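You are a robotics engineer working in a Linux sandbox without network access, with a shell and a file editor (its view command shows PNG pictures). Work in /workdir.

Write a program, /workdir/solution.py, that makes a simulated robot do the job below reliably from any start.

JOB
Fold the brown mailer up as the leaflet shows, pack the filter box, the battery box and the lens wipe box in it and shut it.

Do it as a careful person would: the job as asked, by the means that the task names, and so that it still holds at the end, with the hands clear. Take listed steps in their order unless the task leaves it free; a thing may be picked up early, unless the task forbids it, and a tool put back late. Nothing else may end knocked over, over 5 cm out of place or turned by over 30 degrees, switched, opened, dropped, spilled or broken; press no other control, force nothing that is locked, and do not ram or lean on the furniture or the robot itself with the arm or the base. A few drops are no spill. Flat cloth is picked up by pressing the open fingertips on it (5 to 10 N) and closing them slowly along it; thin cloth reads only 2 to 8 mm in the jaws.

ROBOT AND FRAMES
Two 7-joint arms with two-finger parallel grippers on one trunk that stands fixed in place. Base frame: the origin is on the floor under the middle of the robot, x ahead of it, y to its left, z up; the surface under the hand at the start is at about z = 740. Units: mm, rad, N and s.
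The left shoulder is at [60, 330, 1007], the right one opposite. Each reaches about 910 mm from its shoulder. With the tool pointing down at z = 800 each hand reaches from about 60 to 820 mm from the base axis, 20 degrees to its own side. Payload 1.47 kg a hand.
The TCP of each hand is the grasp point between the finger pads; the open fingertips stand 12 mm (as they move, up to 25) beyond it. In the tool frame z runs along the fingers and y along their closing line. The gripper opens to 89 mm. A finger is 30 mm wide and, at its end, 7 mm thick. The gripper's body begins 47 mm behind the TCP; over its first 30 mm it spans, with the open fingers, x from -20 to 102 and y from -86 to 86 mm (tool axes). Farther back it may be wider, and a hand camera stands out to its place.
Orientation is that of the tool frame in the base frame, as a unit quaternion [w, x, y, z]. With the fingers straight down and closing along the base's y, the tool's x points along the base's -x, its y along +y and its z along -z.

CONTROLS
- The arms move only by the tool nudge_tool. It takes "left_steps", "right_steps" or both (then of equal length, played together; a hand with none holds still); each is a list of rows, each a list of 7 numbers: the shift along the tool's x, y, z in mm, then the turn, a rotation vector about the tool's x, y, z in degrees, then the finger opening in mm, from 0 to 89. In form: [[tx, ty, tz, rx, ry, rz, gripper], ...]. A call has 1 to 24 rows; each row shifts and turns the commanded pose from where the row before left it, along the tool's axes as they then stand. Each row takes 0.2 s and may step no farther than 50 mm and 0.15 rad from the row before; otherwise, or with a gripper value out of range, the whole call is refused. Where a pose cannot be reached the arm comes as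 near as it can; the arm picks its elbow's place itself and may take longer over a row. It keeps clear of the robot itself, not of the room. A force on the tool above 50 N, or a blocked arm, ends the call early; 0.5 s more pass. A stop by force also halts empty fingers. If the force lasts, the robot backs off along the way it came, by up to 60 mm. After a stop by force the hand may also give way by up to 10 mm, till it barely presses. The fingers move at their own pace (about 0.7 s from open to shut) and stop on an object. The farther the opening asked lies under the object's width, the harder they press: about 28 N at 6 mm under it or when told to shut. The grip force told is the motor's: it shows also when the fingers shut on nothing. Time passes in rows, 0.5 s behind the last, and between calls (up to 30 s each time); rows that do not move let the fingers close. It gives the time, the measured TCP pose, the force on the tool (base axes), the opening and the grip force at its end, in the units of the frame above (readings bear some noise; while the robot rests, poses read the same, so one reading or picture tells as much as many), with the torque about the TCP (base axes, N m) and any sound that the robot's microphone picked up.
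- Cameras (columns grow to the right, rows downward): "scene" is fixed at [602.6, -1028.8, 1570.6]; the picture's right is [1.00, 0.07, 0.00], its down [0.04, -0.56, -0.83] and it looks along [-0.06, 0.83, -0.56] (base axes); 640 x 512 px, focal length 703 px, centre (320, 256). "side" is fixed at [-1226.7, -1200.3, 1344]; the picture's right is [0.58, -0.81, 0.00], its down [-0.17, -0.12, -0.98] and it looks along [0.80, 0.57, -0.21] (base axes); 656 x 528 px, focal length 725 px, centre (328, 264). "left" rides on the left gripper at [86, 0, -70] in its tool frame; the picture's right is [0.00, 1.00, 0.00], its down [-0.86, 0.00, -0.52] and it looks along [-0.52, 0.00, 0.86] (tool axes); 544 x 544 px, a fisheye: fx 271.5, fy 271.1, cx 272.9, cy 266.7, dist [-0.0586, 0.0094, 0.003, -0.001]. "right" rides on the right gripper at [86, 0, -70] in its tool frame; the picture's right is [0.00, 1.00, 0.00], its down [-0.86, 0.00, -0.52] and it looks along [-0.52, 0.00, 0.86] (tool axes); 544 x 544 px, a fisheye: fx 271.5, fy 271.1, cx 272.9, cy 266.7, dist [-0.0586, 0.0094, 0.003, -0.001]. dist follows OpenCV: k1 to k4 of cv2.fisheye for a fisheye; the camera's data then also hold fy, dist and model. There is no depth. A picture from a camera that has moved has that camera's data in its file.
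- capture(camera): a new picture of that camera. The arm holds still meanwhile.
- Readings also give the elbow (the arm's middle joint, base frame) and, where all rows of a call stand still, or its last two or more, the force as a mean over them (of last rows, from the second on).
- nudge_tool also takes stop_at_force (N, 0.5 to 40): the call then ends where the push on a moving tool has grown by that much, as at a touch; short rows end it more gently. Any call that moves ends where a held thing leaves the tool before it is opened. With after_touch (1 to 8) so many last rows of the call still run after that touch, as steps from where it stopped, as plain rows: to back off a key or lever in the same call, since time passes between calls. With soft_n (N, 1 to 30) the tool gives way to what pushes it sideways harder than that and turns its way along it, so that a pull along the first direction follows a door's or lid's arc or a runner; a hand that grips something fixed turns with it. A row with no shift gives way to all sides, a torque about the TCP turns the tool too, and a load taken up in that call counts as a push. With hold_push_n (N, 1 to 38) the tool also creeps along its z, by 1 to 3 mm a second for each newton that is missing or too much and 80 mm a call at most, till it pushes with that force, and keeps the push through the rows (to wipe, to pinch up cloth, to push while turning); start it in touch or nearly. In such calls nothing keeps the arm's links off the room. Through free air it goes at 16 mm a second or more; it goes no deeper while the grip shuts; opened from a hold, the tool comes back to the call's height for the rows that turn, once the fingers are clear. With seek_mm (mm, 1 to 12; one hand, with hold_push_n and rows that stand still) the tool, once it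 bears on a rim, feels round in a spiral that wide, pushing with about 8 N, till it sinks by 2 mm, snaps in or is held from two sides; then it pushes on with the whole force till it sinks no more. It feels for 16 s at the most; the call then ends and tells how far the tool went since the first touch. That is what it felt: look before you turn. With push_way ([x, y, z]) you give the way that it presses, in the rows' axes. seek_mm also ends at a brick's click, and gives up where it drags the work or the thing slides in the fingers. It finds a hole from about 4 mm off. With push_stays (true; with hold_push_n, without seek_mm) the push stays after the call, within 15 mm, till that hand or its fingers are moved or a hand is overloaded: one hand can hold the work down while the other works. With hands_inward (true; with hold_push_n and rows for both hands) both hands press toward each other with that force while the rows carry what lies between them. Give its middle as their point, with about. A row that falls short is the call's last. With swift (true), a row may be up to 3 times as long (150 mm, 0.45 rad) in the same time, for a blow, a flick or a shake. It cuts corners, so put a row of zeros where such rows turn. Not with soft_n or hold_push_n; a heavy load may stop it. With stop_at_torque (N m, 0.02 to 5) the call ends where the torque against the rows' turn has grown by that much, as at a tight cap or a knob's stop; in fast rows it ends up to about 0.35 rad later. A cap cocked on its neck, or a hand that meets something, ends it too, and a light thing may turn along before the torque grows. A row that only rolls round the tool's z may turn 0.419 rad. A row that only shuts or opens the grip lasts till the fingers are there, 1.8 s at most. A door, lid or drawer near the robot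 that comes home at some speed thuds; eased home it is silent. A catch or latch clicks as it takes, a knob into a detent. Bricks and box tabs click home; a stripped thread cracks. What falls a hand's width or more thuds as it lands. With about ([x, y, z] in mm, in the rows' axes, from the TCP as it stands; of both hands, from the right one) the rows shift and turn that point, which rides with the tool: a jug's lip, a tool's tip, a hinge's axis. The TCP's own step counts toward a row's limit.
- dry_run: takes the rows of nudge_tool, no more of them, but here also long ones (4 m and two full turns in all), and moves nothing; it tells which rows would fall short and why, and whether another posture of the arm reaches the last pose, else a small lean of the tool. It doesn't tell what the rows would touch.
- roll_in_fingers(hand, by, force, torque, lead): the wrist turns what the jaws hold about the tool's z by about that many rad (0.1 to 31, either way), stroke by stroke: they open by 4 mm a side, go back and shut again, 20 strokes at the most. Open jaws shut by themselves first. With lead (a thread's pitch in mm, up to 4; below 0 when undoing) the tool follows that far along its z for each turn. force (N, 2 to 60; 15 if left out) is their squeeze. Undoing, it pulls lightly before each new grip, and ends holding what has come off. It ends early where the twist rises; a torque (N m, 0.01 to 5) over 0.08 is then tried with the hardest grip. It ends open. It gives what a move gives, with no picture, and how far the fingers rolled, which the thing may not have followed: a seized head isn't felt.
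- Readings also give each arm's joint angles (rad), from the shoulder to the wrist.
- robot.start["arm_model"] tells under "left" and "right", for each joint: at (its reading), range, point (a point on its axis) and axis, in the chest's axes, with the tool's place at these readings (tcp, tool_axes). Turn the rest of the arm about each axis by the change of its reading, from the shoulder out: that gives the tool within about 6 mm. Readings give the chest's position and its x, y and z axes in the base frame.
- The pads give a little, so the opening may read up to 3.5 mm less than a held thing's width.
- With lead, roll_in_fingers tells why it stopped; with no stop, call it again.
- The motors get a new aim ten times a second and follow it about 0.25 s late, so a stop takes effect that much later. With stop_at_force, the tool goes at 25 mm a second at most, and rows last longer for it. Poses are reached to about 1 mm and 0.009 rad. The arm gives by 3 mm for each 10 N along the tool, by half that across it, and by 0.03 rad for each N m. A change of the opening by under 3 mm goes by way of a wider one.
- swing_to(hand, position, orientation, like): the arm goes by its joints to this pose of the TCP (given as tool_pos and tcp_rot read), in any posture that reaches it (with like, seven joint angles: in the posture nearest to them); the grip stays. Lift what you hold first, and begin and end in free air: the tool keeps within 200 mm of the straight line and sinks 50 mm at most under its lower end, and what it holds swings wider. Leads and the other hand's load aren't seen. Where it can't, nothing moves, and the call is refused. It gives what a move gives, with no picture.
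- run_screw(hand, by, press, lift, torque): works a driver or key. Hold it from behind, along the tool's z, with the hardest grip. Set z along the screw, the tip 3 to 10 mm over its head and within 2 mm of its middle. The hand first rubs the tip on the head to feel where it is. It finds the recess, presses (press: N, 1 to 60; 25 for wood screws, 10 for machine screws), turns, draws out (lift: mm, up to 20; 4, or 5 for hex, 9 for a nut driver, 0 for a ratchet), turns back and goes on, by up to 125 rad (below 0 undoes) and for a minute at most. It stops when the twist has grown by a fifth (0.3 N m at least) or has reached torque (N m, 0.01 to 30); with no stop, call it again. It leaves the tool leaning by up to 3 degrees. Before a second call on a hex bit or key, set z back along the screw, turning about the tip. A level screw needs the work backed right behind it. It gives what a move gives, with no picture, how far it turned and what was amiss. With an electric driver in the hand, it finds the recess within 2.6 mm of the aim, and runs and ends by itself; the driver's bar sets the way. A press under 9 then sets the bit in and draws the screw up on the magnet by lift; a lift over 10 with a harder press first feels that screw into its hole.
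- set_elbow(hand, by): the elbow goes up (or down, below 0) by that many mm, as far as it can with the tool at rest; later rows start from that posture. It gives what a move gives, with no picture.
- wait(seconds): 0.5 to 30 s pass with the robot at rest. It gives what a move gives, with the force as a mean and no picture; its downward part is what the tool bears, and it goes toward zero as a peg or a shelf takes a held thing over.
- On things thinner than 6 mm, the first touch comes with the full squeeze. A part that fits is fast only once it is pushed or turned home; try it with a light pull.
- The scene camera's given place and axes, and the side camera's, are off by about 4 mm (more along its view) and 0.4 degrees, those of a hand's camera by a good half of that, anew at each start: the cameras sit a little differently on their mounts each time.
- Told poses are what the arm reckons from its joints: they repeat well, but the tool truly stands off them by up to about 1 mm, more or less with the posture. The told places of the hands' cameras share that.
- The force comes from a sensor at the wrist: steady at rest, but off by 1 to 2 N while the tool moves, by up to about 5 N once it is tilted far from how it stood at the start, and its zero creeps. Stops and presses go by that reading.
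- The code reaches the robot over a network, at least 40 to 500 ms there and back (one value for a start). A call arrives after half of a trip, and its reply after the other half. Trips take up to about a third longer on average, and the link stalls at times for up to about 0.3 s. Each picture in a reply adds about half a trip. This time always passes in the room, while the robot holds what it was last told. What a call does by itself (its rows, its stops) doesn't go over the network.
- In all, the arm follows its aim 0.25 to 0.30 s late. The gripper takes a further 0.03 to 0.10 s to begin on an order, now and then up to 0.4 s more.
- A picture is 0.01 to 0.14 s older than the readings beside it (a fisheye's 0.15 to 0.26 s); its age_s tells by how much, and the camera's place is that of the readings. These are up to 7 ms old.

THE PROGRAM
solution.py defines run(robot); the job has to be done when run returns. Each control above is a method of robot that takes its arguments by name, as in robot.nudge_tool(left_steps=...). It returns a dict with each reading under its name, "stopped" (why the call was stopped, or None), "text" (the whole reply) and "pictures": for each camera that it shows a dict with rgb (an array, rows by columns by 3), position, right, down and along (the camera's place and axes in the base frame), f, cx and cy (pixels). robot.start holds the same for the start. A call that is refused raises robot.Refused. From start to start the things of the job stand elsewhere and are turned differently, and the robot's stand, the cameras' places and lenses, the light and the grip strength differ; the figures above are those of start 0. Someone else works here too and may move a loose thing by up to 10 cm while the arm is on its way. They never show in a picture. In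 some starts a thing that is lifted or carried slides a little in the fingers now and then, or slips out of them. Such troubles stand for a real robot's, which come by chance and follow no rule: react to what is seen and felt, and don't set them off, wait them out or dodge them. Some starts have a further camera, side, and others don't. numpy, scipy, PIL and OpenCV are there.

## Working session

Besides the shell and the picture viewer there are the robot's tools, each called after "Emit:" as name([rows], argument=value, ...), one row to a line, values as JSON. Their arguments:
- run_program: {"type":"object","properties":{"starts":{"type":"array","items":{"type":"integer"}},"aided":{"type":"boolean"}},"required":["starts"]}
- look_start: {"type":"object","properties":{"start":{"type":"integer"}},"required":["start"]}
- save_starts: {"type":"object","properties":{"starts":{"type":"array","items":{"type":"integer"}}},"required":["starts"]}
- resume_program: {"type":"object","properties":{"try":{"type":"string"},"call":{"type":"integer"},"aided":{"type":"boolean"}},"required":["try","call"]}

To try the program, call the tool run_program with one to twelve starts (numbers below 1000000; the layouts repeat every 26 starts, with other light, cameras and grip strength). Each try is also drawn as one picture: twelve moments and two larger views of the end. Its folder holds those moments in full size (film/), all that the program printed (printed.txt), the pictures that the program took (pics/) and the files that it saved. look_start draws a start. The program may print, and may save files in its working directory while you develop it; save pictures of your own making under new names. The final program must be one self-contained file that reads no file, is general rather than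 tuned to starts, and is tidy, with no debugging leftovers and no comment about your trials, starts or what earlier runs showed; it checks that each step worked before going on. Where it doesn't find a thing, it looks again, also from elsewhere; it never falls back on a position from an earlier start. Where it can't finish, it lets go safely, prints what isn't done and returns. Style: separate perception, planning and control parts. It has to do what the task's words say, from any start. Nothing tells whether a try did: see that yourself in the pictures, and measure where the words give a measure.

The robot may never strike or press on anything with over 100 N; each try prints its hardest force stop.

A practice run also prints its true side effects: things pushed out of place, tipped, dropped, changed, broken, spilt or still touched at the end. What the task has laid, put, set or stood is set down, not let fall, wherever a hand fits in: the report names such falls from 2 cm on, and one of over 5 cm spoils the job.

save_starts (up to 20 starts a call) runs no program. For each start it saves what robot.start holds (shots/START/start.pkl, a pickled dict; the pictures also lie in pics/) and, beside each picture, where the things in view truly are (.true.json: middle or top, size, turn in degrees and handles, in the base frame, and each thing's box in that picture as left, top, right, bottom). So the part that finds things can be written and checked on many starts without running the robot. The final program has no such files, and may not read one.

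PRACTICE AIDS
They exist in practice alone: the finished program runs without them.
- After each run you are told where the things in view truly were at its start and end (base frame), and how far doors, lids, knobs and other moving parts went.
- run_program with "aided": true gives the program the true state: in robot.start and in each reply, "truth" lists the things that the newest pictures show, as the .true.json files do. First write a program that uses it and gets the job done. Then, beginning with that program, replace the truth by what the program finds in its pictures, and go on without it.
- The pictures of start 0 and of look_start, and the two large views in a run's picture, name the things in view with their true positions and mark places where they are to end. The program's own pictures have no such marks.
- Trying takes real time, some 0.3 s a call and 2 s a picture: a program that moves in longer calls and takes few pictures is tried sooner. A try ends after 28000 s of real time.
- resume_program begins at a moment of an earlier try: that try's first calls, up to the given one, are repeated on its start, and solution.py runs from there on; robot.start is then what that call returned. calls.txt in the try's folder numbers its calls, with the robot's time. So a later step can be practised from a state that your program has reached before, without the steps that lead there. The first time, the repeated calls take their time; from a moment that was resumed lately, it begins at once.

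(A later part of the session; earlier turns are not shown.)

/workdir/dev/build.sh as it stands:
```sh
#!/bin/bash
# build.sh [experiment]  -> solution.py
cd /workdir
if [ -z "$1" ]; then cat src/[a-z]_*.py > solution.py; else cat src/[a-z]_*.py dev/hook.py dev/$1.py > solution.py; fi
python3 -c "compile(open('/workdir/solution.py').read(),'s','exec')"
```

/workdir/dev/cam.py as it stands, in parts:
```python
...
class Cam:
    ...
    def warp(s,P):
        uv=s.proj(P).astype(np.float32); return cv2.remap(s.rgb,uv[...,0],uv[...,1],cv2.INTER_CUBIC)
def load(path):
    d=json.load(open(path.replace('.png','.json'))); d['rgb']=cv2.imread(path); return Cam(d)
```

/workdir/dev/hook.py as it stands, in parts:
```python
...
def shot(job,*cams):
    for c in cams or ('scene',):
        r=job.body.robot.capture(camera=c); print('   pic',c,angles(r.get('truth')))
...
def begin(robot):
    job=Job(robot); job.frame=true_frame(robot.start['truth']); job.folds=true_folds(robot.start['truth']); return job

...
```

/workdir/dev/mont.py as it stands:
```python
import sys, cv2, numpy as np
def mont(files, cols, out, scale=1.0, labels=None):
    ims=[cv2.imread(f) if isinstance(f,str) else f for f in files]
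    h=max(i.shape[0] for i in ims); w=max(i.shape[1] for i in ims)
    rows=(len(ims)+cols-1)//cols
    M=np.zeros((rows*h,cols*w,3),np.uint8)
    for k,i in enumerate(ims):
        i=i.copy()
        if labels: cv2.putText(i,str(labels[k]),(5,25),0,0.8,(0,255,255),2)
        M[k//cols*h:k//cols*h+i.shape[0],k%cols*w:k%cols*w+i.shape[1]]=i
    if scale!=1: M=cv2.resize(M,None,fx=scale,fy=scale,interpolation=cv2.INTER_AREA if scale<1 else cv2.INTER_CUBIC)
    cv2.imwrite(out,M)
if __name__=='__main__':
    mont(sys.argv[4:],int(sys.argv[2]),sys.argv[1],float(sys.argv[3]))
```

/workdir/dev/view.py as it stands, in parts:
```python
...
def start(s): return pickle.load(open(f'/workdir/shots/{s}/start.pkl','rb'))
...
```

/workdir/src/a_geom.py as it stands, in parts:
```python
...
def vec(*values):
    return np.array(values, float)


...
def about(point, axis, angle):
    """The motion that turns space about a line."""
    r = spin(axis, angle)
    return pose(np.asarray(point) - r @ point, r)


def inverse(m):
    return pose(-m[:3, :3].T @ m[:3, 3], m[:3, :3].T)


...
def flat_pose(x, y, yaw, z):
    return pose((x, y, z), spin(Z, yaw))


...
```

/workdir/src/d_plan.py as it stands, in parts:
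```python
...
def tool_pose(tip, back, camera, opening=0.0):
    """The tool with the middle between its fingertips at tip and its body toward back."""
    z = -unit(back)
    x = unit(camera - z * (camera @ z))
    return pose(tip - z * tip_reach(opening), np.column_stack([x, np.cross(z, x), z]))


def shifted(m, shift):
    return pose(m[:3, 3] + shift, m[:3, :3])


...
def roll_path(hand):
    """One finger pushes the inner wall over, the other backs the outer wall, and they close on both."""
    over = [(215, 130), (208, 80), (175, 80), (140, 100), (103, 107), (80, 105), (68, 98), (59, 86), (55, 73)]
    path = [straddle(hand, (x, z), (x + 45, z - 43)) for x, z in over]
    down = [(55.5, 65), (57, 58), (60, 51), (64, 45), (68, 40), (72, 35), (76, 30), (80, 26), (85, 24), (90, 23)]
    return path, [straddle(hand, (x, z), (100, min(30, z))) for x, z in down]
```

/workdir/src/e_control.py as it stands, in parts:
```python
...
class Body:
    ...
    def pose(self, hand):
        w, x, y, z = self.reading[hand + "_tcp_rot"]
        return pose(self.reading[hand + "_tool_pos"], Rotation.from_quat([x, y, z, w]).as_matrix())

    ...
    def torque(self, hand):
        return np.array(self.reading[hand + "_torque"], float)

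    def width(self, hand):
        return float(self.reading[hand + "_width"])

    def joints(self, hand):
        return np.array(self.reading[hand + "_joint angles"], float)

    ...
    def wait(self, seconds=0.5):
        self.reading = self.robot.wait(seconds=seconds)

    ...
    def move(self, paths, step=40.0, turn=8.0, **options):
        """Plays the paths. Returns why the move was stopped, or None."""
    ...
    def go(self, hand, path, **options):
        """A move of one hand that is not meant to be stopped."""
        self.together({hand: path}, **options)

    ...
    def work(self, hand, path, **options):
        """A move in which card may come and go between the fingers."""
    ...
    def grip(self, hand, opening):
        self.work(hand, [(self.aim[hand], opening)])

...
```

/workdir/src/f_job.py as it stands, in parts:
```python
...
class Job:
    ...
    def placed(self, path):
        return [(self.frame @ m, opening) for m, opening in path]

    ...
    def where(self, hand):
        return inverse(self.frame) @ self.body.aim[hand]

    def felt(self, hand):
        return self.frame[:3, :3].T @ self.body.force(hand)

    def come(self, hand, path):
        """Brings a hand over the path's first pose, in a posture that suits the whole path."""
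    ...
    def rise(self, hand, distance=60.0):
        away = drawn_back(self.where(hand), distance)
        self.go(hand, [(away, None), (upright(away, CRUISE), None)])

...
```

Emit:
resume_program(try="029_start8", call=132, aided=true)

```text
start 8: the program ran to its end; ended at 338 s after 27 calls; force stops 0; side effects: spares box left back ear is still touched; spares box right side is still touched; spares box right roll is still touched; spares box right inner is still touched; spares box left front ear is still touched; picture: runs/036_start8/film.png
truly, at the start (base frame, mm): brown mailer middle [519.0, -3.0, 741.0], turned -88.0 degrees; filter box middle [422.0, 283.0, 748.0], turned 164.0 degrees; brown mailer inside top [523.0, -2.0, 743.0], turned -88.0 degrees; battery box middle [412.0, -294.0, 751.0], turned -157.0 degrees; lens wipe box middle [686.0, -254.0, 749.0], turned 56.0 degrees; brown mailer right inner wall middle [526.0, -202.0, 741.0], turned to 0.0 degrees (shut 90.0, open 0.0); brown mailer right wall top middle [525.0, -167.0, 741.0], turned to 0.0 degrees (shut 90.0, open 0.0); brown mailer right front ear middle [432.0, -128.0, 741.0], turned to -0.0 degrees (shut 90.0, open 0.0); brown mailer right outer wall middle [524.0, -133.0, 741.0], turned to 0.0 degrees (shut 90.0, open 0.0); brown mailer right back ear middle [615.0, -122.0, 741.0], turned to 0.0 degrees (shut 90.0, open 0.0); brown mailer left front ear middle [423.0, 116.0, 741.0], turned to -0.0 degrees (shut 90.0, open 0.0); brown mailer front wall middle [426.0, -6.0, 741.0], turned to 0.0 degrees (shut 90.0, open 0.0); brown mailer left outer wall middle [515.0, 127.0, 741.0], turned to 0.0 degrees (shut 90.0, open 0.0); brown mailer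 left wall top middle [513.0, 162.0, 741.0], turned to 0.0 degrees (shut 90.0, open 0.0); brown mailer left inner wall middle [512.0, 196.0, 741.0], turned to 0.0 degrees (shut 90.0, open 0.0); brown mailer right lid wing middle [708.0, -106.0, 741.0], turned to 0.0 degrees (shut 90.0, open 0.0)
truly, at the end (base frame, mm): brown mailer middle [517.0, -14.0, 741.0], turned -85.0 degrees; filter box middle [422.0, 283.0, 748.0], turned 164.0 degrees; brown mailer inside top [521.0, -13.0, 743.0], turned -85.0 degrees; battery box middle [412.0, -294.0, 751.0], turned -157.0 degrees; lens wipe box middle [686.0, -254.0, 749.0], turned 56.0 degrees; brown mailer right wall top middle [525.0, -110.0, 808.0], turned to 25.0 degrees (shut 90.0, open 0.0); brown mailer right inner wall middle [524.0, -98.0, 781.0], turned to 134.5 degrees (shut 90.0, open 0.0); brown mailer right outer wall middle [525.0, -111.0, 773.0], turned to 90.4 degrees (shut 90.0, open 0.0); brown mailer right front ear middle [492.0, -111.0, 771.0], turned to 90.1 degrees (shut 90.0, open 0.0); brown mailer left front ear middle [475.0, 84.0, 771.0], turned to 77.0 degrees (shut 90.0, open 0.0); brown mailer left back ear middle [543.0, 91.0, 771.0], turned to 75.5 degrees (shut 90.0, open 0.0); brown mailer right back ear middle [558.0, -105.0, 771.0], turned to 90.1 degrees (shut 90.0, open 0.0); brown mailer left outer wall middle [507.0, 116.0, 742.0], turned to 0.6 degrees (shut 90.0, open 0.0); brown mailer left lid wing middle [568.0, 101.0, 865.0], turned to 0.1 degrees (shut 90.0, open 0.0); brown mailer left wall top middle [504.0, 151.0, 742.0], turned to 0.1 degrees (shut 90.0, open 0.0); brown mailer right lid wing middle [587.0, -119.0, 865.0], turned to -2.8 degrees (shut 90.0, open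 0.0)
truly, parts that move: brown mailer right inner wall turns from 90 (shut) to 0 (open) degrees: 0 at the start, 0 to 140.3 on the way, 134.5 at the end; brown mailer right wall top turns from 90 (shut) to 0 (open) degrees: 0 at the start, 0 to 25 on the way, 25 at the end; brown mailer right front ear turns from 90 (shut) to 0 (open) degrees: -0 at the start, -0 to 90.2 on the way, 90.1 at the end; brown mailer right outer wall turns from 90 (shut) to 0 (open) degrees: 0 at the start, 0 to 90.5 on the way, 90.4 at the end; brown mailer right back ear turns from 90 (shut) to 0 (open) degrees: 0 at the start, 0 to 90.2 on the way, 90.1 at the end; brown mailer left front ear turns from 90 (shut) to 0 (open) degrees: -0 at the start, -0 to 84.7 on the way, 77 at the end; brown mailer front wall turns from 90 (shut) to 0 (open) degrees: 0 at the start, 0 to 92.2 on the way, 92.2 at the end; brown mailer left outer wall turns from 90 (shut) to 0 (open) degrees: 0 at the start, 0 to 0.6 on the way, 0.6 at the end
326.5 down 18.8 27.5 [ 1.4 -2.6 10.5] [-19.8 -41.8   3. ] [100.1  -5.   63.6] 12.3 | Lbe=82 Lfe=84 Rbe=90 Rfe=90 Rin=138 Rlidw=-3 Rout=90 Rtop=20 ~516,-8,741_y-86
327.3 pinch 18.8 28.0 [ 0.7 -2.7 10.2] [-19.7 -54.8   0. ] [100.1  -5.   63.6] 12.2 | Rin=137
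328.7 soft 18.8 27.8 [-6.3  1.   0.3] [ 20.9 -32.5   4. ] [100.6  -4.9  63.6] 12.2 | Rin=136 Rtop=22 ~516,-9,741_y-86
330.4 light 18.2 26.4 [-4.3  0.7 -1.8] [ -4.2 -33.8  19. ] [105.4  -3.9  63.7] 11.9 | Lbe=76 Lfe=77 Rtop=24 ~517,-14,741_y-85
331.8 down 18.5 27.1 [ 8.  -0.4 14.4] [ 14.4 -55.1  -2. ] [105.5  -3.9  63.7] 11.4 |
332.8 down 18.5 26.9 [ 7.9 -1.5 19.3] [-38.6 -52.6  13. ] [105.5  -3.9  63.7] 11.3 | Rin=135
333.8 down 18.5 27.4 [ 8.9 -5.3 24.8] [-17.8 -56.9   6. ] [105.4  -3.9  63.6] 11.1 |
334.8 down 18.5 26.8 [ 9. -6. 27.] [ 16.4 -54.2  -5. ] [105.4  -3.8  63.6] 11.9 |
335.7 down 18.5 27.5 [ 9.4 -6.8 31.8] [-46.  -59.1  10. ] [105.3  -3.8  63.5] 11.7 |
336.7 down 18.5 27.4 [10.2 -8.4 35.4] [-21.7 -54.7   1. ] [105.3  -3.7  63.4] 11.7 | Rtop=25
337.8 down 18.5 27.7 [ 10.5 -10.4  39.9] [-29.3 -63.2  -3. ] [105.2  -3.6  63.3] 11.5 | Rin=134
   pic scene Lbe=76 Lfe=77 Rbe=90 Rfe=90 Rin=134 Rlidw=-3 Rout=90 Rtop=25 ~517,-14,741 y-85
   pic right Lbe=76 Lfe=77 Rbe=90 Rfe=90 Rin=134 Rlidw=-3 Rout=90 Rtop=25 ~517,-14,741 y-85
   pic left Lbe=76 Lfe=77 Rbe=90 Rfe=90 Rin=134 Rlidw=-3 Rout=90 Rtop=25 ~517,-14,741 y-85
```

```bash
cd /workdir && ls runs/036_start8/pics; python3 - <<'EOF'
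import sys,glob,cv2; sys.path.insert(0,'dev')
from mont import mont
d='runs/036_start8/pics/'
s=cv2.imread(glob.glob(d+'*scene.png')[0])[150:400,170:430]
mont([cv2.resize(s,None,fx=2.17,fy=2.17,interpolation=cv2.INTER_CUBIC),glob.glob(d+'*right.png')[0],glob.glob(d+'*left.png')[0]],3,'dev/m.png')
EOF
cat runs/036_start8/pics/*right.json
```

```text
195_scene.json
195_scene.png
196_right.json
196_right.png
197_left.json
197_left.png
{"position": [553.7, -150.0, 904.2], "right": [0.0881, -0.9283, -0.3614], "down": [-0.9957, -0.0715, -0.0591], "along": [0.0291, 0.3651, -0.9305], "f": 271.5, "cx": 272.9, "cy": 266.7, "fy": 271.1, "dist": [-0.0586, 0.0094, 0.003, -0.001], "model": "fisheye", "age_s": 0.213}
```

View /workdir/dev/m.png

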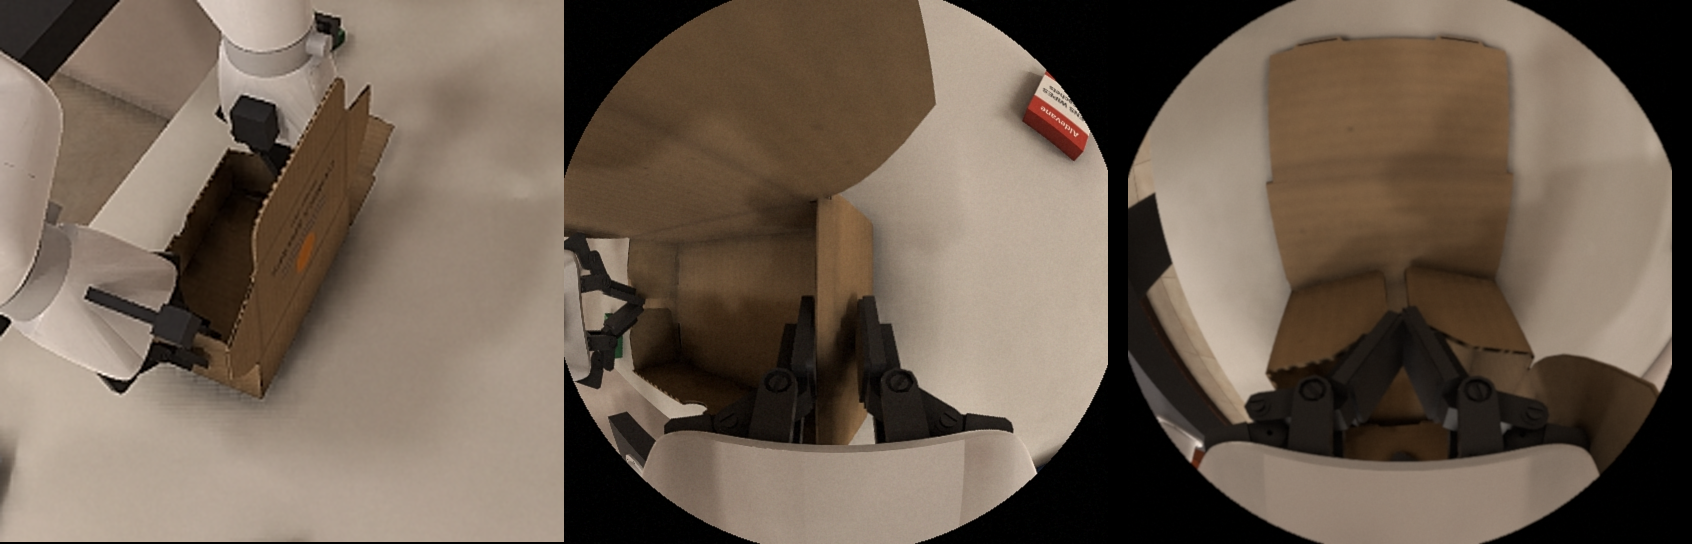

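```bash
cd /workdir && cat runs/036_start8/calls.txt | sed -n 131,150p | tr '\n' ';'; cat > dev/x2.py <<'EOF'
def run(robot):
    job=Job(robot); job.frame=flat_pose(516.2,-9.2,-86.2,740); b=job.body
    b.opening['left']=28; h='right'; b.opening[h]=20
    print(robot.start['text'][:900])
    over, down = roll_path(h)
    rows=b.rows({h:job.placed(down[-1:])},4,4)
    r=robot.dry_run(right_steps=rows[h]); print(r['text'][:900])
    print(b.arms[h].low,b.arms[h].high)
EOF
dev/build.sh x2
```

```text
131 303.3 s nudge_tool;132 304.7 s nudge_tool;133 307.2 s swing_to;134 309.7 s nudge_tool;135 312.9 s nudge_tool;136 315.9 s nudge_tool;137 316.9 s nudge_tool;138 317.9 s nudge_tool;139 318.8 s nudge_tool;140 319.8 s nudge_tool;141 320.8 s nudge_tool;142 322.1 s nudge_tool;143 322.9 s nudge_tool;144 324.4 s nudge_tool;145 325.8 s nudge_tool;146 326.5 s nudge_tool;147 327.3 s nudge_tool;148 328.7 s nudge_tool;149 330.4 s nudge_tool;150 331.8 s nudge_tool;
```

Emit:
resume_program(try="036_start8", call=147, aided=true)

```text
start 8: the program ran to its end; ended at 327 s after 1 calls; force stops 0; side effects: spares box left back ear is still touched; spares box right side is still touched; spares box right roll is still touched; spares box right inner is still touched; spares box left front ear is still touched; picture: runs/037_start8/film.png
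truly, at the start (base frame, mm): brown mailer middle [519.0, -3.0, 741.0], turned -88.0 degrees; filter box middle [422.0, 283.0, 748.0], turned 164.0 degrees; brown mailer inside top [523.0, -2.0, 743.0], turned -88.0 degrees; battery box middle [412.0, -294.0, 751.0], turned -157.0 degrees; lens wipe box middle [686.0, -254.0, 749.0], turned 56.0 degrees; brown mailer right inner wall middle [526.0, -202.0, 741.0], turned to 0.0 degrees (shut 90.0, open 0.0); brown mailer right wall top middle [525.0, -167.0, 741.0], turned to 0.0 degrees (shut 90.0, open 0.0); brown mailer right front ear middle [432.0, -128.0, 741.0], turned to -0.0 degrees (shut 90.0, open 0.0); brown mailer right outer wall middle [524.0, -133.0, 741.0], turned to 0.0 degrees (shut 90.0, open 0.0); brown mailer right back ear middle [615.0, -122.0, 741.0], turned to 0.0 degrees (shut 90.0, open 0.0); brown mailer left front ear middle [423.0, 116.0, 741.0], turned to -0.0 degrees (shut 90.0, open 0.0); brown mailer front wall middle [426.0, -6.0, 741.0], turned to 0.0 degrees (shut 90.0, open 0.0); brown mailer left outer wall middle [515.0, 127.0, 741.0], turned to 0.0 degrees (shut 90.0, open 0.0); brown mailer left wall top middle [513.0, 162.0, 741.0], turned to 0.0 degrees (shut 90.0, open 0.0); brown mailer left inner wall middle [512.0, 196.0, 741.0], turned to 0.0 degrees (shut 90.0, open 0.0); brown mailer right lid wing middle [708.0, -106.0, 741.0], turned to 0.0 degrees (shut 90.0, open 0.0)
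truly, at the end (base frame, mm): brown mailer middle [516.0, -8.0, 741.0], turned -86.0 degrees; filter box middle [422.0, 283.0, 748.0], turned 164.0 degrees; brown mailer inside top [520.0, -8.0, 743.0], turned -86.0 degrees; battery box middle [412.0, -294.0, 751.0], turned -157.0 degrees; lens wipe box middle [686.0, -254.0, 749.0], turned 56.0 degrees; brown mailer right wall top middle [523.0, -105.0, 808.0], turned to 20.5 degrees (shut 90.0, open 0.0); brown mailer right inner wall middle [522.0, -92.0, 782.0], turned to 137.1 degrees (shut 90.0, open 0.0); brown mailer right outer wall middle [523.0, -106.0, 773.0], turned to 90.5 degrees (shut 90.0, open 0.0); brown mailer right front ear middle [490.0, -105.0, 771.0], turned to 90.2 degrees (shut 90.0, open 0.0); brown mailer left front ear middle [475.0, 87.0, 771.0], turned to 84.0 degrees (shut 90.0, open 0.0); brown mailer left back ear middle [542.0, 93.0, 771.0], turned to 81.8 degrees (shut 90.0, open 0.0); brown mailer right back ear middle [556.0, -100.0, 771.0], turned to 90.2 degrees (shut 90.0, open 0.0); brown mailer left outer wall middle [506.0, 121.0, 742.0], turned to 0.6 degrees (shut 90.0, open 0.0); brown mailer left lid wing middle [567.0, 106.0, 865.0], turned to 0.1 degrees (shut 90.0, open 0.0); brown mailer right lid wing middle [585.0, -114.0, 865.0], turned to -2.8 degrees (shut 90.0, open 0.0); brown mailer left wall top middle [504.0, 156.0, 742.0], turned to 0.1 degrees (shut 90.0, open 0.0)
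truly, parts that move: brown mailer right inner wall turns from 90 (shut) to 0 (open) degrees: 0 at the start, 0 to 140.3 on the way, 137.1 at the end; brown mailer right wall top turns from 90 (shut) to 0 (open) degrees: 0 at the start, 0 to 20.5 on the way, 20.5 at the end; brown mailer right front ear turns from 90 (shut) to 0 (open) degrees: -0 at the start, -0 to 90.2 on the way, 90.2 at the end; brown mailer right outer wall turns from 90 (shut) to 0 (open) degrees: 0 at the start, 0 to 90.5 on the way, 90.5 at the end; brown mailer right back ear turns from 90 (shut) to 0 (open) degrees: 0 at the start, 0 to 90.2 on the way, 90.2 at the end; brown mailer left front ear turns from 90 (shut) to 0 (open) degrees: -0 at the start, -0 to 84.7 on the way, 84 at the end; brown mailer front wall turns from 90 (shut) to 0 (open) degrees: 0 at the start, 0 to 92.2 on the way, 92.2 at the end; brown mailer left outer wall turns from 90 (shut) to 0 (open) degrees: 0 at the start, 0 to 0.6 on the way, 0.6 at the end
time: 327.3
left_tool_pos: [507.7, 87.8, 805.9]
left_tcp_rot: [0.027, 0.681, 0.732, 0.026]
left_force: [0.1, 0.4, 12.2]
left_mean force: [0.11, 0.45, 12.18]
left_still pressing with: 12
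left_torque: [0.02, -0.05, 0.01]
left_width: 29.7
left_finger_force: 0.3
left_joint angles: [0.557, 0.328, -0.052, 2.145, -0.033, 0.604, 2.178]
left_elbow: [184.0, 256.0, 1267.0]
right_tool_pos: [517.5, -109.3, 803.4]
right_tcp_rot: [-0.196, 0.939, -0.014, 0.281]
right_force: [-2.6, -0.9, 10.2]
right_mean force: [-2.58, -1.18, 10.32]
right_torque: [-0.56, 0.16, 0.0]
right_width: 18.8
right_finger_force: 27.8
right_joint angles: [3.093, -0.36, -2.67, 2.173, 3.058, 0.038, -2.69]
right_elbow: [208.1, -313.1, 1265.0]
right joints allow a turn about the tool's z of: [5.76, -0.349]
chest position: [-0.5, -0.0, 1007.0]
chest axes: [[1.0, 0.0, 0.0005], [0.0, 1.0, 0.0], [-0.0005, 0.0, 1.0]]
right hand would fall short: row 1, 2, 3, 4, 5, 6 (row 1: joint 1, 5 at its end (1 is at the shoulder); short by 3.0 mm and 0.052 rad; another posture of the arm reaches the last pose)
[-3.1 -2.  -3.1 -0.1 -3.1 -1.7 -3.1] [3.1 2.1 3.1 3.2 3.1 3.1 3.1]
```

```bash
cd /workdir
cat > dev/x2.py <<'EOF'
def run(robot):
    job=Job(robot); job.frame=flat_pose(516.2,-9.2,-86.2,740); b=job.body
    b.opening['left']=28; b.opening['right']=0; h='right'
    def n(t): job.note(t,b.width(h),b.reading[h+'_finger_force'],job.felt(h),job.frame[:3,:3].T@b.torque(h)*100,(inverse(job.frame)@b.pose(h))[:3,3],job.felt('left')[2])
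    try:
        print(b.joints(h).round(2).tolist())
        b.grip(h,18); n('open')
        T=job.where(h); tip=T[:3,3]+24.3*T[:3,2]
        T=shifted(about(tip,X,8)@T,vec(0,18,0))
        job.go(h,[(T,None)],turn=2,step=4); n('tilt')
        print(b.joints(h).round(2).tolist())
        b.grip(h,0); n('pinch')
        b.move({h:[(b.aim[h],None)]*10},soft_n=3); b.aim[h]=b.pose(h)
        n('soft')
        b.grip(h,6.5); n('light')
        b.work(h,[(shifted(b.aim[h],-10*Z),None)],step=2); n('down')
        for i in range(18):
            b.work(h,[(shifted(b.aim[h],-2.5*Z),None)],step=1.3)
            n('down')
            if job.felt(h)[2]>41: break
        b.wait(4); n('wait')
        shot(job,'scene','right','left')
    except Trouble as e: print('TROUBLE',e); shot(job)
EOF
dev/build.sh x2
```

```text
(no output)
```

Emit:
resume_program(try="029_start8", call=152, aided=true)

```text
start 8: the program ran to its end; ended at 360 s after 20 calls; force stops 0; side effects: spares box left back ear is still touched; spares box right side is still touched; spares box right roll is still touched; spares box right inner is still touched; spares box left front ear is still touched; picture: runs/038_start8/film.png
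truly, at the start (base frame, mm): brown mailer middle [519.0, -3.0, 741.0], turned -88.0 degrees; filter box middle [422.0, 283.0, 748.0], turned 164.0 degrees; brown mailer inside top [523.0, -2.0, 743.0], turned -88.0 degrees; battery box middle [412.0, -294.0, 751.0], turned -157.0 degrees; lens wipe box middle [686.0, -254.0, 749.0], turned 56.0 degrees; brown mailer right inner wall middle [526.0, -202.0, 741.0], turned to 0.0 degrees (shut 90.0, open 0.0); brown mailer right wall top middle [525.0, -167.0, 741.0], turned to 0.0 degrees (shut 90.0, open 0.0); brown mailer right front ear middle [432.0, -128.0, 741.0], turned to -0.0 degrees (shut 90.0, open 0.0); brown mailer right outer wall middle [524.0, -133.0, 741.0], turned to 0.0 degrees (shut 90.0, open 0.0); brown mailer right back ear middle [615.0, -122.0, 741.0], turned to 0.0 degrees (shut 90.0, open 0.0); brown mailer left front ear middle [423.0, 116.0, 741.0], turned to -0.0 degrees (shut 90.0, open 0.0); brown mailer front wall middle [426.0, -6.0, 741.0], turned to 0.0 degrees (shut 90.0, open 0.0); brown mailer left outer wall middle [515.0, 127.0, 741.0], turned to 0.0 degrees (shut 90.0, open 0.0); brown mailer left wall top middle [513.0, 162.0, 741.0], turned to 0.0 degrees (shut 90.0, open 0.0); brown mailer left inner wall middle [512.0, 196.0, 741.0], turned to 0.0 degrees (shut 90.0, open 0.0); brown mailer right lid wing middle [708.0, -106.0, 741.0], turned to 0.0 degrees (shut 90.0, open 0.0)
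truly, at the end (base frame, mm): brown mailer middle [521.0, -10.0, 741.0], turned -83.0 degrees; filter box middle [422.0, 283.0, 748.0], turned 164.0 degrees; brown mailer inside top [525.0, -10.0, 743.0], turned -83.0 degrees; battery box middle [412.0, -294.0, 751.0], turned -157.0 degrees; lens wipe box middle [686.0, -254.0, 749.0], turned 56.0 degrees; brown mailer right inner wall middle [532.0, -101.0, 776.0], turned to 109.7 degrees (shut 90.0, open 0.0); brown mailer right outer wall middle [533.0, -108.0, 773.0], turned to 89.9 degrees (shut 90.0, open 0.0); brown mailer right front ear middle [499.0, -109.0, 771.0], turned to 89.6 degrees (shut 90.0, open 0.0); brown mailer right wall top middle [532.0, -104.0, 806.0], turned to 70.3 degrees (shut 90.0, open 0.0); brown mailer left front ear middle [475.0, 85.0, 771.0], turned to 80.0 degrees (shut 90.0, open 0.0); brown mailer left back ear middle [542.0, 94.0, 771.0], turned to 78.8 degrees (shut 90.0, open 0.0); brown mailer left outer wall middle [505.0, 119.0, 742.0], turned to 0.4 degrees (shut 90.0, open 0.0); brown mailer left lid wing middle [567.0, 107.0, 865.0], turned to 0.1 degrees (shut 90.0, open 0.0); brown mailer left wall top middle [501.0, 154.0, 742.0], turned to 0.1 degrees (shut 90.0, open 0.0); brown mailer front wall middle [461.0, -18.0, 773.0], turned to 91.3 degrees (shut 90.0, open 0.0); brown mailer right lid wing middle [594.0, -112.0, 865.0], turned to -1.4 degrees (shut 90.0, open 0.0)
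truly, parts that move: brown mailer right inner wall turns from 90 (shut) to 0 (open) degrees: 0 at the start, 0 to 128 on the way, 109.7 at the end; brown mailer right wall top turns from 90 (shut) to 0 (open) degrees: 0 at the start, 0 to 70.3 on the way, 70.3 at the end; brown mailer right front ear turns from 90 (shut) to 0 (open) degrees: -0 at the start, -0 to 89.6 on the way, 89.6 at the end; brown mailer right outer wall turns from 90 (shut) to 0 (open) degrees: 0 at the start, 0 to 90.6 on the way, 89.9 at the end; brown mailer right back ear turns from 90 (shut) to 0 (open) degrees: 0 at the start, 0 to 0 on the way, 0 at the end; brown mailer left front ear turns from 90 (shut) to 0 (open) degrees: -0 at the start, -0 to 84.3 on the way, 80 at the end; brown mailer front wall turns from 90 (shut) to 0 (open) degrees: 0 at the start, 0 to 91.5 on the way, 91.3 at the end; brown mailer left outer wall turns from 90 (shut) to 0 (open) degrees: 0 at the start, 0 to 0.5 on the way, 0.4 at the end
[0.45, 0.48, 0.31, 2.04, 2.08, -0.48, -1.58]
336.1 open 18.5 0.9 [-1.7  0.   0.4] [-3.5  8.2 -2. ] [ 92.3 -16.   56.1] 12.8 | Lbe=81 Lfe=84 Rin=125 Rlidw=-2 Rout=90 Rtop=43 b=91 f=91 ~516,-9,741_y-86
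337.6 tilt 18.5 0.8 [-0.5  0.7 -1.1] [-7.7  5.5 -1. ] [93.7 -1.3 50.4] 12.7 | Lbe=79 Lfe=80 Rin=127 Rlidw=-3 Rtop=41 f=92 ~521,-11,742_y-83
[0.87, 0.45, -0.11, 2.3, 1.35, -0.33, -0.7]
339.1 pinch 11.2 22.6 [ 5.  -0.1  0. ] [-18.8   3.3  48. ] [96.2 -1.9 50.2] 12.4 | Rin=126 Rtop=51 f=91
341.8 soft 9.2 27.8 [ 3.   0.3 -0.9] [-10.6  -9.3  20. ] [96.9 -2.  50. ] 12.5 | Rin=122 Rlidw=-2 Rtop=57
343.1 light 9.2 10.2 [ 3.7  0.4 -1.1] [-7.2 -2.5  6. ] [96.7 -1.9 50.4] 12.5 | Rin=121 Rtop=58
344.7 down 9.2 10.3 [ 5.1 -3.3 10.4] [-5.1 -1.7 10. ] [96.9 -0.6 46.8] 12.1 | Rin=120 Rtop=59 ~521,-11,741_y-83
345.7 down 9.2 10.2 [ 5.9 -1.7 11.2] [-8.1 -1.5 12. ] [96.9 -0.1 45. ] 12.3 | Rtop=60
346.7 down 9.6 10.6 [ 5.3 -0.4 11.2] [-5.1 -0.7 12. ] [96.8  0.4 43.3] 12.5 |
347.9 down 9.6 10.3 [ 4.8  0.4 12.4] [-5.5 -6.7 11. ] [96.7  0.9 40.9] 12.3 | Rin=119
348.9 down 9.6 10.1 [ 4.2 -1.  16.6] [  6.  -15.4  -5. ] [96.7  1.  40.4] 12.0 |
349.8 down 9.6 10.5 [ 5.  -1.3 20.5] [-73.6  -6.1  39. ] [96.9  0.9 40. ] 12.2 | Rtop=61
350.8 down 9.6 10.3 [ 5.1 -2.6 25.9] [-31. -29.   0.] [96.9  0.9 39.5] 11.5 | Rin=116 Rtop=64 ~521,-10,741_y-83
351.8 down 9.6 11.0 [ 5.8 -3.1 29.6] [-82.3 -32.6   7. ] [96.9  1.  39. ] 11.6 | Rin=113 Rlidw=-1 Rtop=67
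352.8 down 9.6 10.4 [ 7.1 -5.  36. ] [-112.5  -33.6  -17. ] [96.9  1.  38.8] 10.9 | Rin=112 Rtop=68
353.8 down 9.6 11.1 [ 8.5 -5.7 39.9] [-168.2  -27.9   18. ] [96.9  1.  38.5] 11.9 | Rin=111 Rtop=69
354.8 down 9.9 10.8 [ 9.  -7.  43.1] [-165.7  -35.1   22. ] [96.8  1.1 38.4] 11.8 |
359.3 wait 9.9 12.1 [ 9.7 -4.9 44.9] [-222.8  -20.3   15. ] [96.7  1.5 38. ] 11.5 | Rin=110 Rtop=70
   pic scene Lbe=79 Lfe=80 Rin=110 Rlidw=-1 Rout=90 Rtop=70 f=91 ~521,-10,741 y-83
   pic right Lbe=79 Lfe=80 Rin=110 Rlidw=-1 Rout=90 Rtop=70 f=91 ~521,-10,741 y-83
   pic left Lbe=79 Lfe=80 Rfe=90 Rin=110 Rlidw=-1 Rout=90 Rtop=70 f=91 ~521,-10,741 y-83
```

```bash
cd /workdir && cat > dev/x2.py <<'EOF'
def run(robot):
    job=begin(robot); b=job.body; h='right'
    print(job.frame.round(4).tolist())
    for k,(x,y) in enumerate(((92,-45),(92,10),(225,-45),(225,10))):
        p=(tool_pose(vec(x,y,12),Z,Y,89),89)
        if k==0: job.come(h,[p])
        job.go(h,[p]); b.wait(0.6); shot(job,'right')
EOF
dev/build.sh x2
```

```text
(no output)
```

Emit:
run_program(starts=[8], aided=true)

```text
start 8: the program ran to its end; ended at 16 s after 13 calls; force stops 0; side effects: none; picture: runs/039_start8/film.png
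truly, at the start (base frame, mm): brown mailer middle [519.0, -3.0, 741.0], turned -88.0 degrees; filter box middle [422.0, 283.0, 748.0], turned 164.0 degrees; brown mailer inside top [523.0, -2.0, 743.0], turned -88.0 degrees; battery box middle [412.0, -294.0, 751.0], turned -157.0 degrees; lens wipe box middle [686.0, -254.0, 749.0], turned 56.0 degrees; brown mailer right inner wall middle [526.0, -202.0, 741.0], turned to 0.0 degrees (shut 90.0, open 0.0); brown mailer right wall top middle [525.0, -167.0, 741.0], turned to 0.0 degrees (shut 90.0, open 0.0); brown mailer right front ear middle [432.0, -128.0, 741.0], turned to -0.0 degrees (shut 90.0, open 0.0); brown mailer right outer wall middle [524.0, -133.0, 741.0], turned to 0.0 degrees (shut 90.0, open 0.0); brown mailer right back ear middle [615.0, -122.0, 741.0], turned to 0.0 degrees (shut 90.0, open 0.0); brown mailer left front ear middle [423.0, 116.0, 741.0], turned to -0.0 degrees (shut 90.0, open 0.0); brown mailer front wall middle [426.0, -6.0, 741.0], turned to 0.0 degrees (shut 90.0, open 0.0); brown mailer left outer wall middle [515.0, 127.0, 741.0], turned to 0.0 degrees (shut 90.0, open 0.0); brown mailer left wall top middle [513.0, 162.0, 741.0], turned to 0.0 degrees (shut 90.0, open 0.0); brown mailer left inner wall middle [512.0, 196.0, 741.0], turned to 0.0 degrees (shut 90.0, open 0.0); brown mailer right lid wing middle [708.0, -106.0, 741.0], turned to 0.0 degrees (shut 90.0, open 0.0)
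truly, at the end (base frame, mm): brown mailer middle [519.0, -3.0, 741.0], turned -88.0 degrees; filter box middle [422.0, 283.0, 748.0], turned 164.0 degrees; brown mailer inside top [523.0, -2.0, 743.0], turned -88.0 degrees; battery box middle [412.0, -294.0, 751.0], turned -157.0 degrees; lens wipe box middle [686.0, -254.0, 749.0], turned 56.0 degrees; brown mailer right inner wall middle [526.0, -202.0, 741.0], turned to 0.0 degrees (shut 90.0, open 0.0); brown mailer right wall top middle [525.0, -167.0, 741.0], turned to 0.0 degrees (shut 90.0, open 0.0); brown mailer right outer wall middle [524.0, -133.0, 741.0], turned to 0.0 degrees (shut 90.0, open 0.0); brown mailer right back ear middle [615.0, -122.0, 741.0], turned to 0.0 degrees (shut 90.0, open 0.0); brown mailer right front ear middle [432.0, -128.0, 741.0], turned to -0.0 degrees (shut 90.0, open 0.0); brown mailer right lid wing middle [708.0, -106.0, 741.0], turned to 0.0 degrees (shut 90.0, open 0.0); brown mailer back wall middle [612.0, 1.0, 741.0], turned to -0.0 degrees (shut 90.0, open 0.0); brown mailer front wall middle [426.0, -6.0, 741.0], turned to 0.0 degrees (shut 90.0, open 0.0); brown mailer lid middle [704.0, 4.0, 741.0], turned to -0.0 degrees (shut 90.0, open 0.0); brown mailer left front ear middle [423.0, 116.0, 741.0], turned to -0.0 degrees (shut 90.0, open 0.0); brown mailer tuck flap middle [791.0, 7.0, 741.0], turned to -0.0 degrees (shut 90.0, open 0.0)
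truly, parts that move: brown mailer right inner wall turns from 90 (shut) to 0 (open) degrees: 0 at the start, 0 to 0 on the way, 0 at the end; brown mailer right wall top turns from 90 (shut) to 0 (open) degrees: 0 at the start, 0 to 0 on the way, 0 at the end; brown mailer right front ear turns from 90 (shut) to 0 (open) degrees: -0 at the start, -0 to -0 on the way, -0 at the end; brown mailer right outer wall turns from 90 (shut) to 0 (open) degrees: 0 at the start, 0 to 0 on the way, 0 at the end; brown mailer right back ear turns from 90 (shut) to 0 (open) degrees: 0 at the start, 0 to 0 on the way, 0 at the end; brown mailer left front ear turns from 90 (shut) to 0 (open) degrees: -0 at the start, -0 to -0 on the way, -0 at the end; brown mailer front wall turns from 90 (shut) to 0 (open) degrees: 0 at the start, 0 to 0 on the way, 0 at the end; brown mailer left outer wall turns from 90 (shut) to 0 (open) degrees: 0 at the start, 0 to 0 on the way, 0 at the end
[[0.0362, 0.9993, 0.0, 519.1824], [-0.9993, 0.0362, 0.0, -2.7214], [0.0, 0.0, 1.0, 740.0], [0.0, 0.0, 0.0, 1.0]]
   pic right ~519,-3,741 y-88
   pic right ~519,-3,741 y-88
   pic right ~519,-3,741 y-88
   pic right ~519,-3,741 y-88
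```

```bash
cd /workdir && python3 - <<'EOF'
import sys,glob,cv2,numpy as np; sys.path.insert(0,'dev')
from cam import load; from mont import mont
M=np.array([[0.0362, 0.9993, 0.0, 519.1824], [-0.9993, 0.0362, 0.0, -2.7214], [0.0, 0.0, 1.0, 740.0], [0.0, 0.0, 0.0, 1.0]])
ims=[]
for f,x0 in zip(sorted(glob.glob('runs/039_start8/pics/*right.png')),(92,92,225,225)):
    c=load(f); S=6
    xs=np.arange(x0-22,x0+22,1/S); ys=np.arange(70,-70,-1/S)
    Xg,Yg=np.meshgrid(xs,ys); P=np.stack([Xg,Yg,np.full_like(Xg,3)],-1)@M[:3,:3].T+M[:3,3]
    im=cv2.convertScaleAbs(c.warp(P),alpha=1.5)
    for x in range(x0-20,x0+21,5): u=int((x-xs[0])*S); cv2.line(im,(u,0),(u,12),(0,0,255)); cv2.putText(im,str(x),(u-10,24),0,0.33,(0,0,255))
    for y in range(-60,61,10): v=int((70-y)*S); cv2.line(im,(0,v),(10,v),(0,0,255)); cv2.putText(im,str(y),(12,v+4),0,0.35,(0,0,255))
    ims.append(im)
mont(ims,4,'dev/m.png')
EOF
```

```text
(no output)
```

View /workdir/dev/m.png

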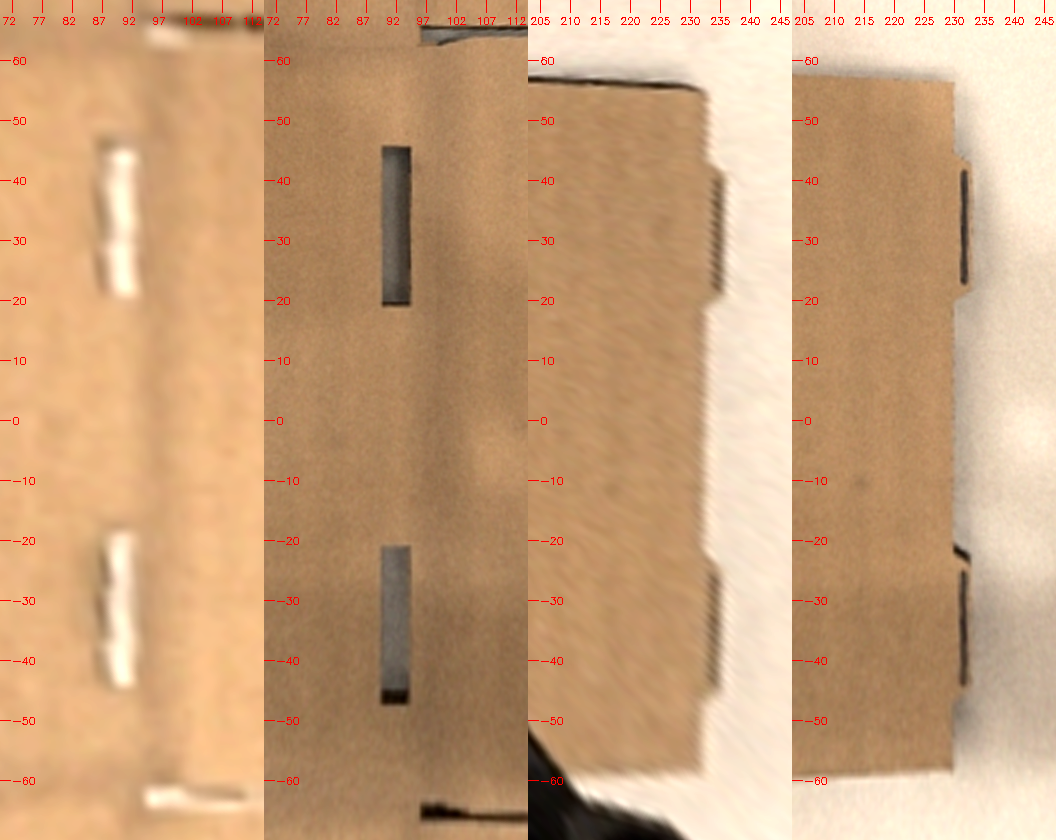

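```bash
cd /workdir && tail -6 runs/038_start8/calls.txt; python3 - <<'EOF'
import json
for t in json.load(open('shots/8/pics/000_scene.true.json')) if True else []:
    if isinstance(t,dict) and 'right' in t['name'] or 'front wall' in t['name']: print({k:v for k,v in t.items() if k not in('box',)})
EOF
cat > dev/x2.py <<'EOF'
def run(robot):
    job=Job(robot); job.frame=flat_pose(521,-10,-83,740); b=job.body
    b.opening['left']=28; b.opening['right']=6.5; h='right'
    def n(t): job.note(t,b.width(h),b.reading[h+'_finger_force'],job.felt(h),job.frame[:3,:3].T@b.torque(h)*100,(inverse(job.frame)@b.pose(h))[:3,3],job.felt('left')[2])
    try:
        n('start')
        b.grip('left',50); n('left open')
        job.rise('left'); n('left up')
        for i in range(4):
            b.wait(1); n('wait')
        shot(job,'scene','right','left')
    except Trouble as e: print('TROUBLE',e); shot(job)
EOF
dev/build.sh x2
```

```text
167 353.8 s nudge_tool
168 354.8 s nudge_tool
169 359.3 s wait
170 359.4 s capture
171 359.5 s capture
172 359.5 s captureTraceback (most recent call last):
  File "<stdin>", line 3, in <module>
TypeError: string indices must be integers, not 'str'
```

Emit:
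resume_program(try="038_start8", call=167, aided=true)

```text
start 8: the program ran to its end; ended at 364 s after 9 calls; force stops 0; side effects: spares box right side is still touched; spares box right roll is still touched; spares box right inner is still touched; picture: runs/040_start8/film.png
truly, at the start (base frame, mm): brown mailer middle [519.0, -3.0, 741.0], turned -88.0 degrees; filter box middle [422.0, 283.0, 748.0], turned 164.0 degrees; brown mailer inside top [523.0, -2.0, 743.0], turned -88.0 degrees; battery box middle [412.0, -294.0, 751.0], turned -157.0 degrees; lens wipe box middle [686.0, -254.0, 749.0], turned 56.0 degrees; brown mailer right inner wall middle [526.0, -202.0, 741.0], turned to 0.0 degrees (shut 90.0, open 0.0); brown mailer right wall top middle [525.0, -167.0, 741.0], turned to 0.0 degrees (shut 90.0, open 0.0); brown mailer right front ear middle [432.0, -128.0, 741.0], turned to -0.0 degrees (shut 90.0, open 0.0); brown mailer right outer wall middle [524.0, -133.0, 741.0], turned to 0.0 degrees (shut 90.0, open 0.0); brown mailer right back ear middle [615.0, -122.0, 741.0], turned to 0.0 degrees (shut 90.0, open 0.0); brown mailer left front ear middle [423.0, 116.0, 741.0], turned to -0.0 degrees (shut 90.0, open 0.0); brown mailer front wall middle [426.0, -6.0, 741.0], turned to 0.0 degrees (shut 90.0, open 0.0); brown mailer left outer wall middle [515.0, 127.0, 741.0], turned to 0.0 degrees (shut 90.0, open 0.0); brown mailer left wall top middle [513.0, 162.0, 741.0], turned to 0.0 degrees (shut 90.0, open 0.0); brown mailer left inner wall middle [512.0, 196.0, 741.0], turned to 0.0 degrees (shut 90.0, open 0.0); brown mailer right lid wing middle [708.0, -106.0, 741.0], turned to 0.0 degrees (shut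 90.0, open 0.0)
truly, at the end (base frame, mm): brown mailer middle [520.0, -9.0, 742.0], turned -83.0 degrees; filter box middle [422.0, 283.0, 748.0], turned 164.0 degrees; brown mailer inside top [524.0, -9.0, 743.0], turned -83.0 degrees; battery box middle [412.0, -294.0, 751.0], turned -157.0 degrees; lens wipe box middle [686.0, -254.0, 749.0], turned 56.0 degrees; brown mailer right inner wall middle [532.0, -100.0, 776.0], turned to 110.0 degrees (shut 90.0, open 0.0); brown mailer right outer wall middle [533.0, -107.0, 773.0], turned to 89.9 degrees (shut 90.0, open 0.0); brown mailer right wall top middle [533.0, -103.0, 806.0], turned to 70.1 degrees (shut 90.0, open 0.0); brown mailer front wall middle [460.0, -17.0, 773.0], turned to 91.3 degrees (shut 90.0, open 0.0); brown mailer right lid wing middle [595.0, -111.0, 865.0], turned to -1.3 degrees (shut 90.0, open 0.0); brown mailer back wall middle [581.0, -1.0, 773.0], turned to 91.3 degrees (shut 90.0, open 0.0); brown mailer lid middle [580.0, -2.0, 865.0], turned to -1.1 degrees (shut 90.0, open 0.0); brown mailer tuck flap middle [579.0, -2.0, 952.0], turned to -0.0 degrees (shut 90.0, open 0.0); brown mailer left front ear middle [473.0, 88.0, 771.0], turned to 73.2 degrees (shut 90.0, open 0.0); brown mailer left back ear middle [541.0, 96.0, 771.0], turned to 75.5 degrees (shut 90.0, open 0.0); brown mailer left lid wing middle [566.0, 108.0, 866.0], turned to -1.5 degrees (shut 90.0, open 0.0)
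truly, parts that move: brown mailer right inner wall turns from 90 (shut) to 0 (open) degrees: 0 at the start, 0 to 128 on the way, 110 at the end; brown mailer right wall top turns from 90 (shut) to 0 (open) degrees: 0 at the start, 0 to 70.1 on the way, 70.1 at the end; brown mailer right front ear turns from 90 (shut) to 0 (open) degrees: -0 at the start, -0 to -0 on the way, -0 at the end; brown mailer right outer wall turns from 90 (shut) to 0 (open) degrees: 0 at the start, 0 to 90.6 on the way, 89.9 at the end; brown mailer right back ear turns from 90 (shut) to 0 (open) degrees: 0 at the start, 0 to 0 on the way, 0 at the end; brown mailer left front ear turns from 90 (shut) to 0 (open) degrees: -0 at the start, -0 to 84.3 on the way, 73.2 at the end; brown mailer front wall turns from 90 (shut) to 0 (open) degrees: 0 at the start, 0 to 91.5 on the way, 91.3 at the end; brown mailer left outer wall turns from 90 (shut) to 0 (open) degrees: 0 at the start, 0 to 0.5 on the way, 0.4 at the end
353.8 start 9.6 10.9 [ 8.2 -6.1 39.9] [-169.5  -18.5   18. ] [95.3 -9.1 38.5] 11.9 | Lbe=79 Lfe=80 Rin=111 Rlidw=-1 Rout=90 Rtop=69 f=91 ~521,-10,741_y-83
355.3 left open 9.9 11.0 [ 7.  -4.8 36.6] [-141.   -32.1   24. ] [95.2 -9.  38.2] 7.5 | Lbe=76 Lfe=76 Llidw=-2 Rin=110 Rtop=70
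357.6 left up 9.9 10.8 [ 7.3 -5.1 39.9] [-175.   -13.8   11. ] [94.9 -8.6 38.1] 0.2 | Lfe=73 b=91 lid=-1 ~520,-10,742_y-83
359.1 wait 9.9 10.6 [ 6.6 -5.5 38. ] [-83.1 -20.    9. ] [94.6 -8.5 38.2] 0.3 |
360.7 wait 9.9 11.0 [ 7.1 -4.9 38.4] [-167.   -22.8   20. ] [94.5 -8.4 38.2] 0.0 | ~520,-9,742_y-83
362.2 wait 9.9 11.1 [ 7.1 -4.7 36.4] [-114.2  -19.2   25. ] [94.4 -8.3 38.1] -0.3 |
363.8 wait 9.9 10.9 [ 6.6 -4.2 38.3] [-154.4  -18.3   15. ] [94.2 -8.1 38.1] -0.1 |
   pic scene Lbe=76 Lfe=73 Llidw=-2 Rin=110 Rlidw=-1 Rout=90 Rtop=70 b=91 f=91 lid=-1 ~520,-9,742 y-83
   pic right Lbe=76 Lfe=73 Llidw=-2 Rin=110 Rlidw=-1 Rout=90 Rtop=70 b=91 f=91 lid=-1 ~520,-9,742 y-83
   pic left Lbe=76 Lfe=73 Llidw=-2 Rin=110 Rlidw=-1 Rout=90 Rtop=70 b=91 f=91 lid=-1 ~520,-9,742 y-83
```

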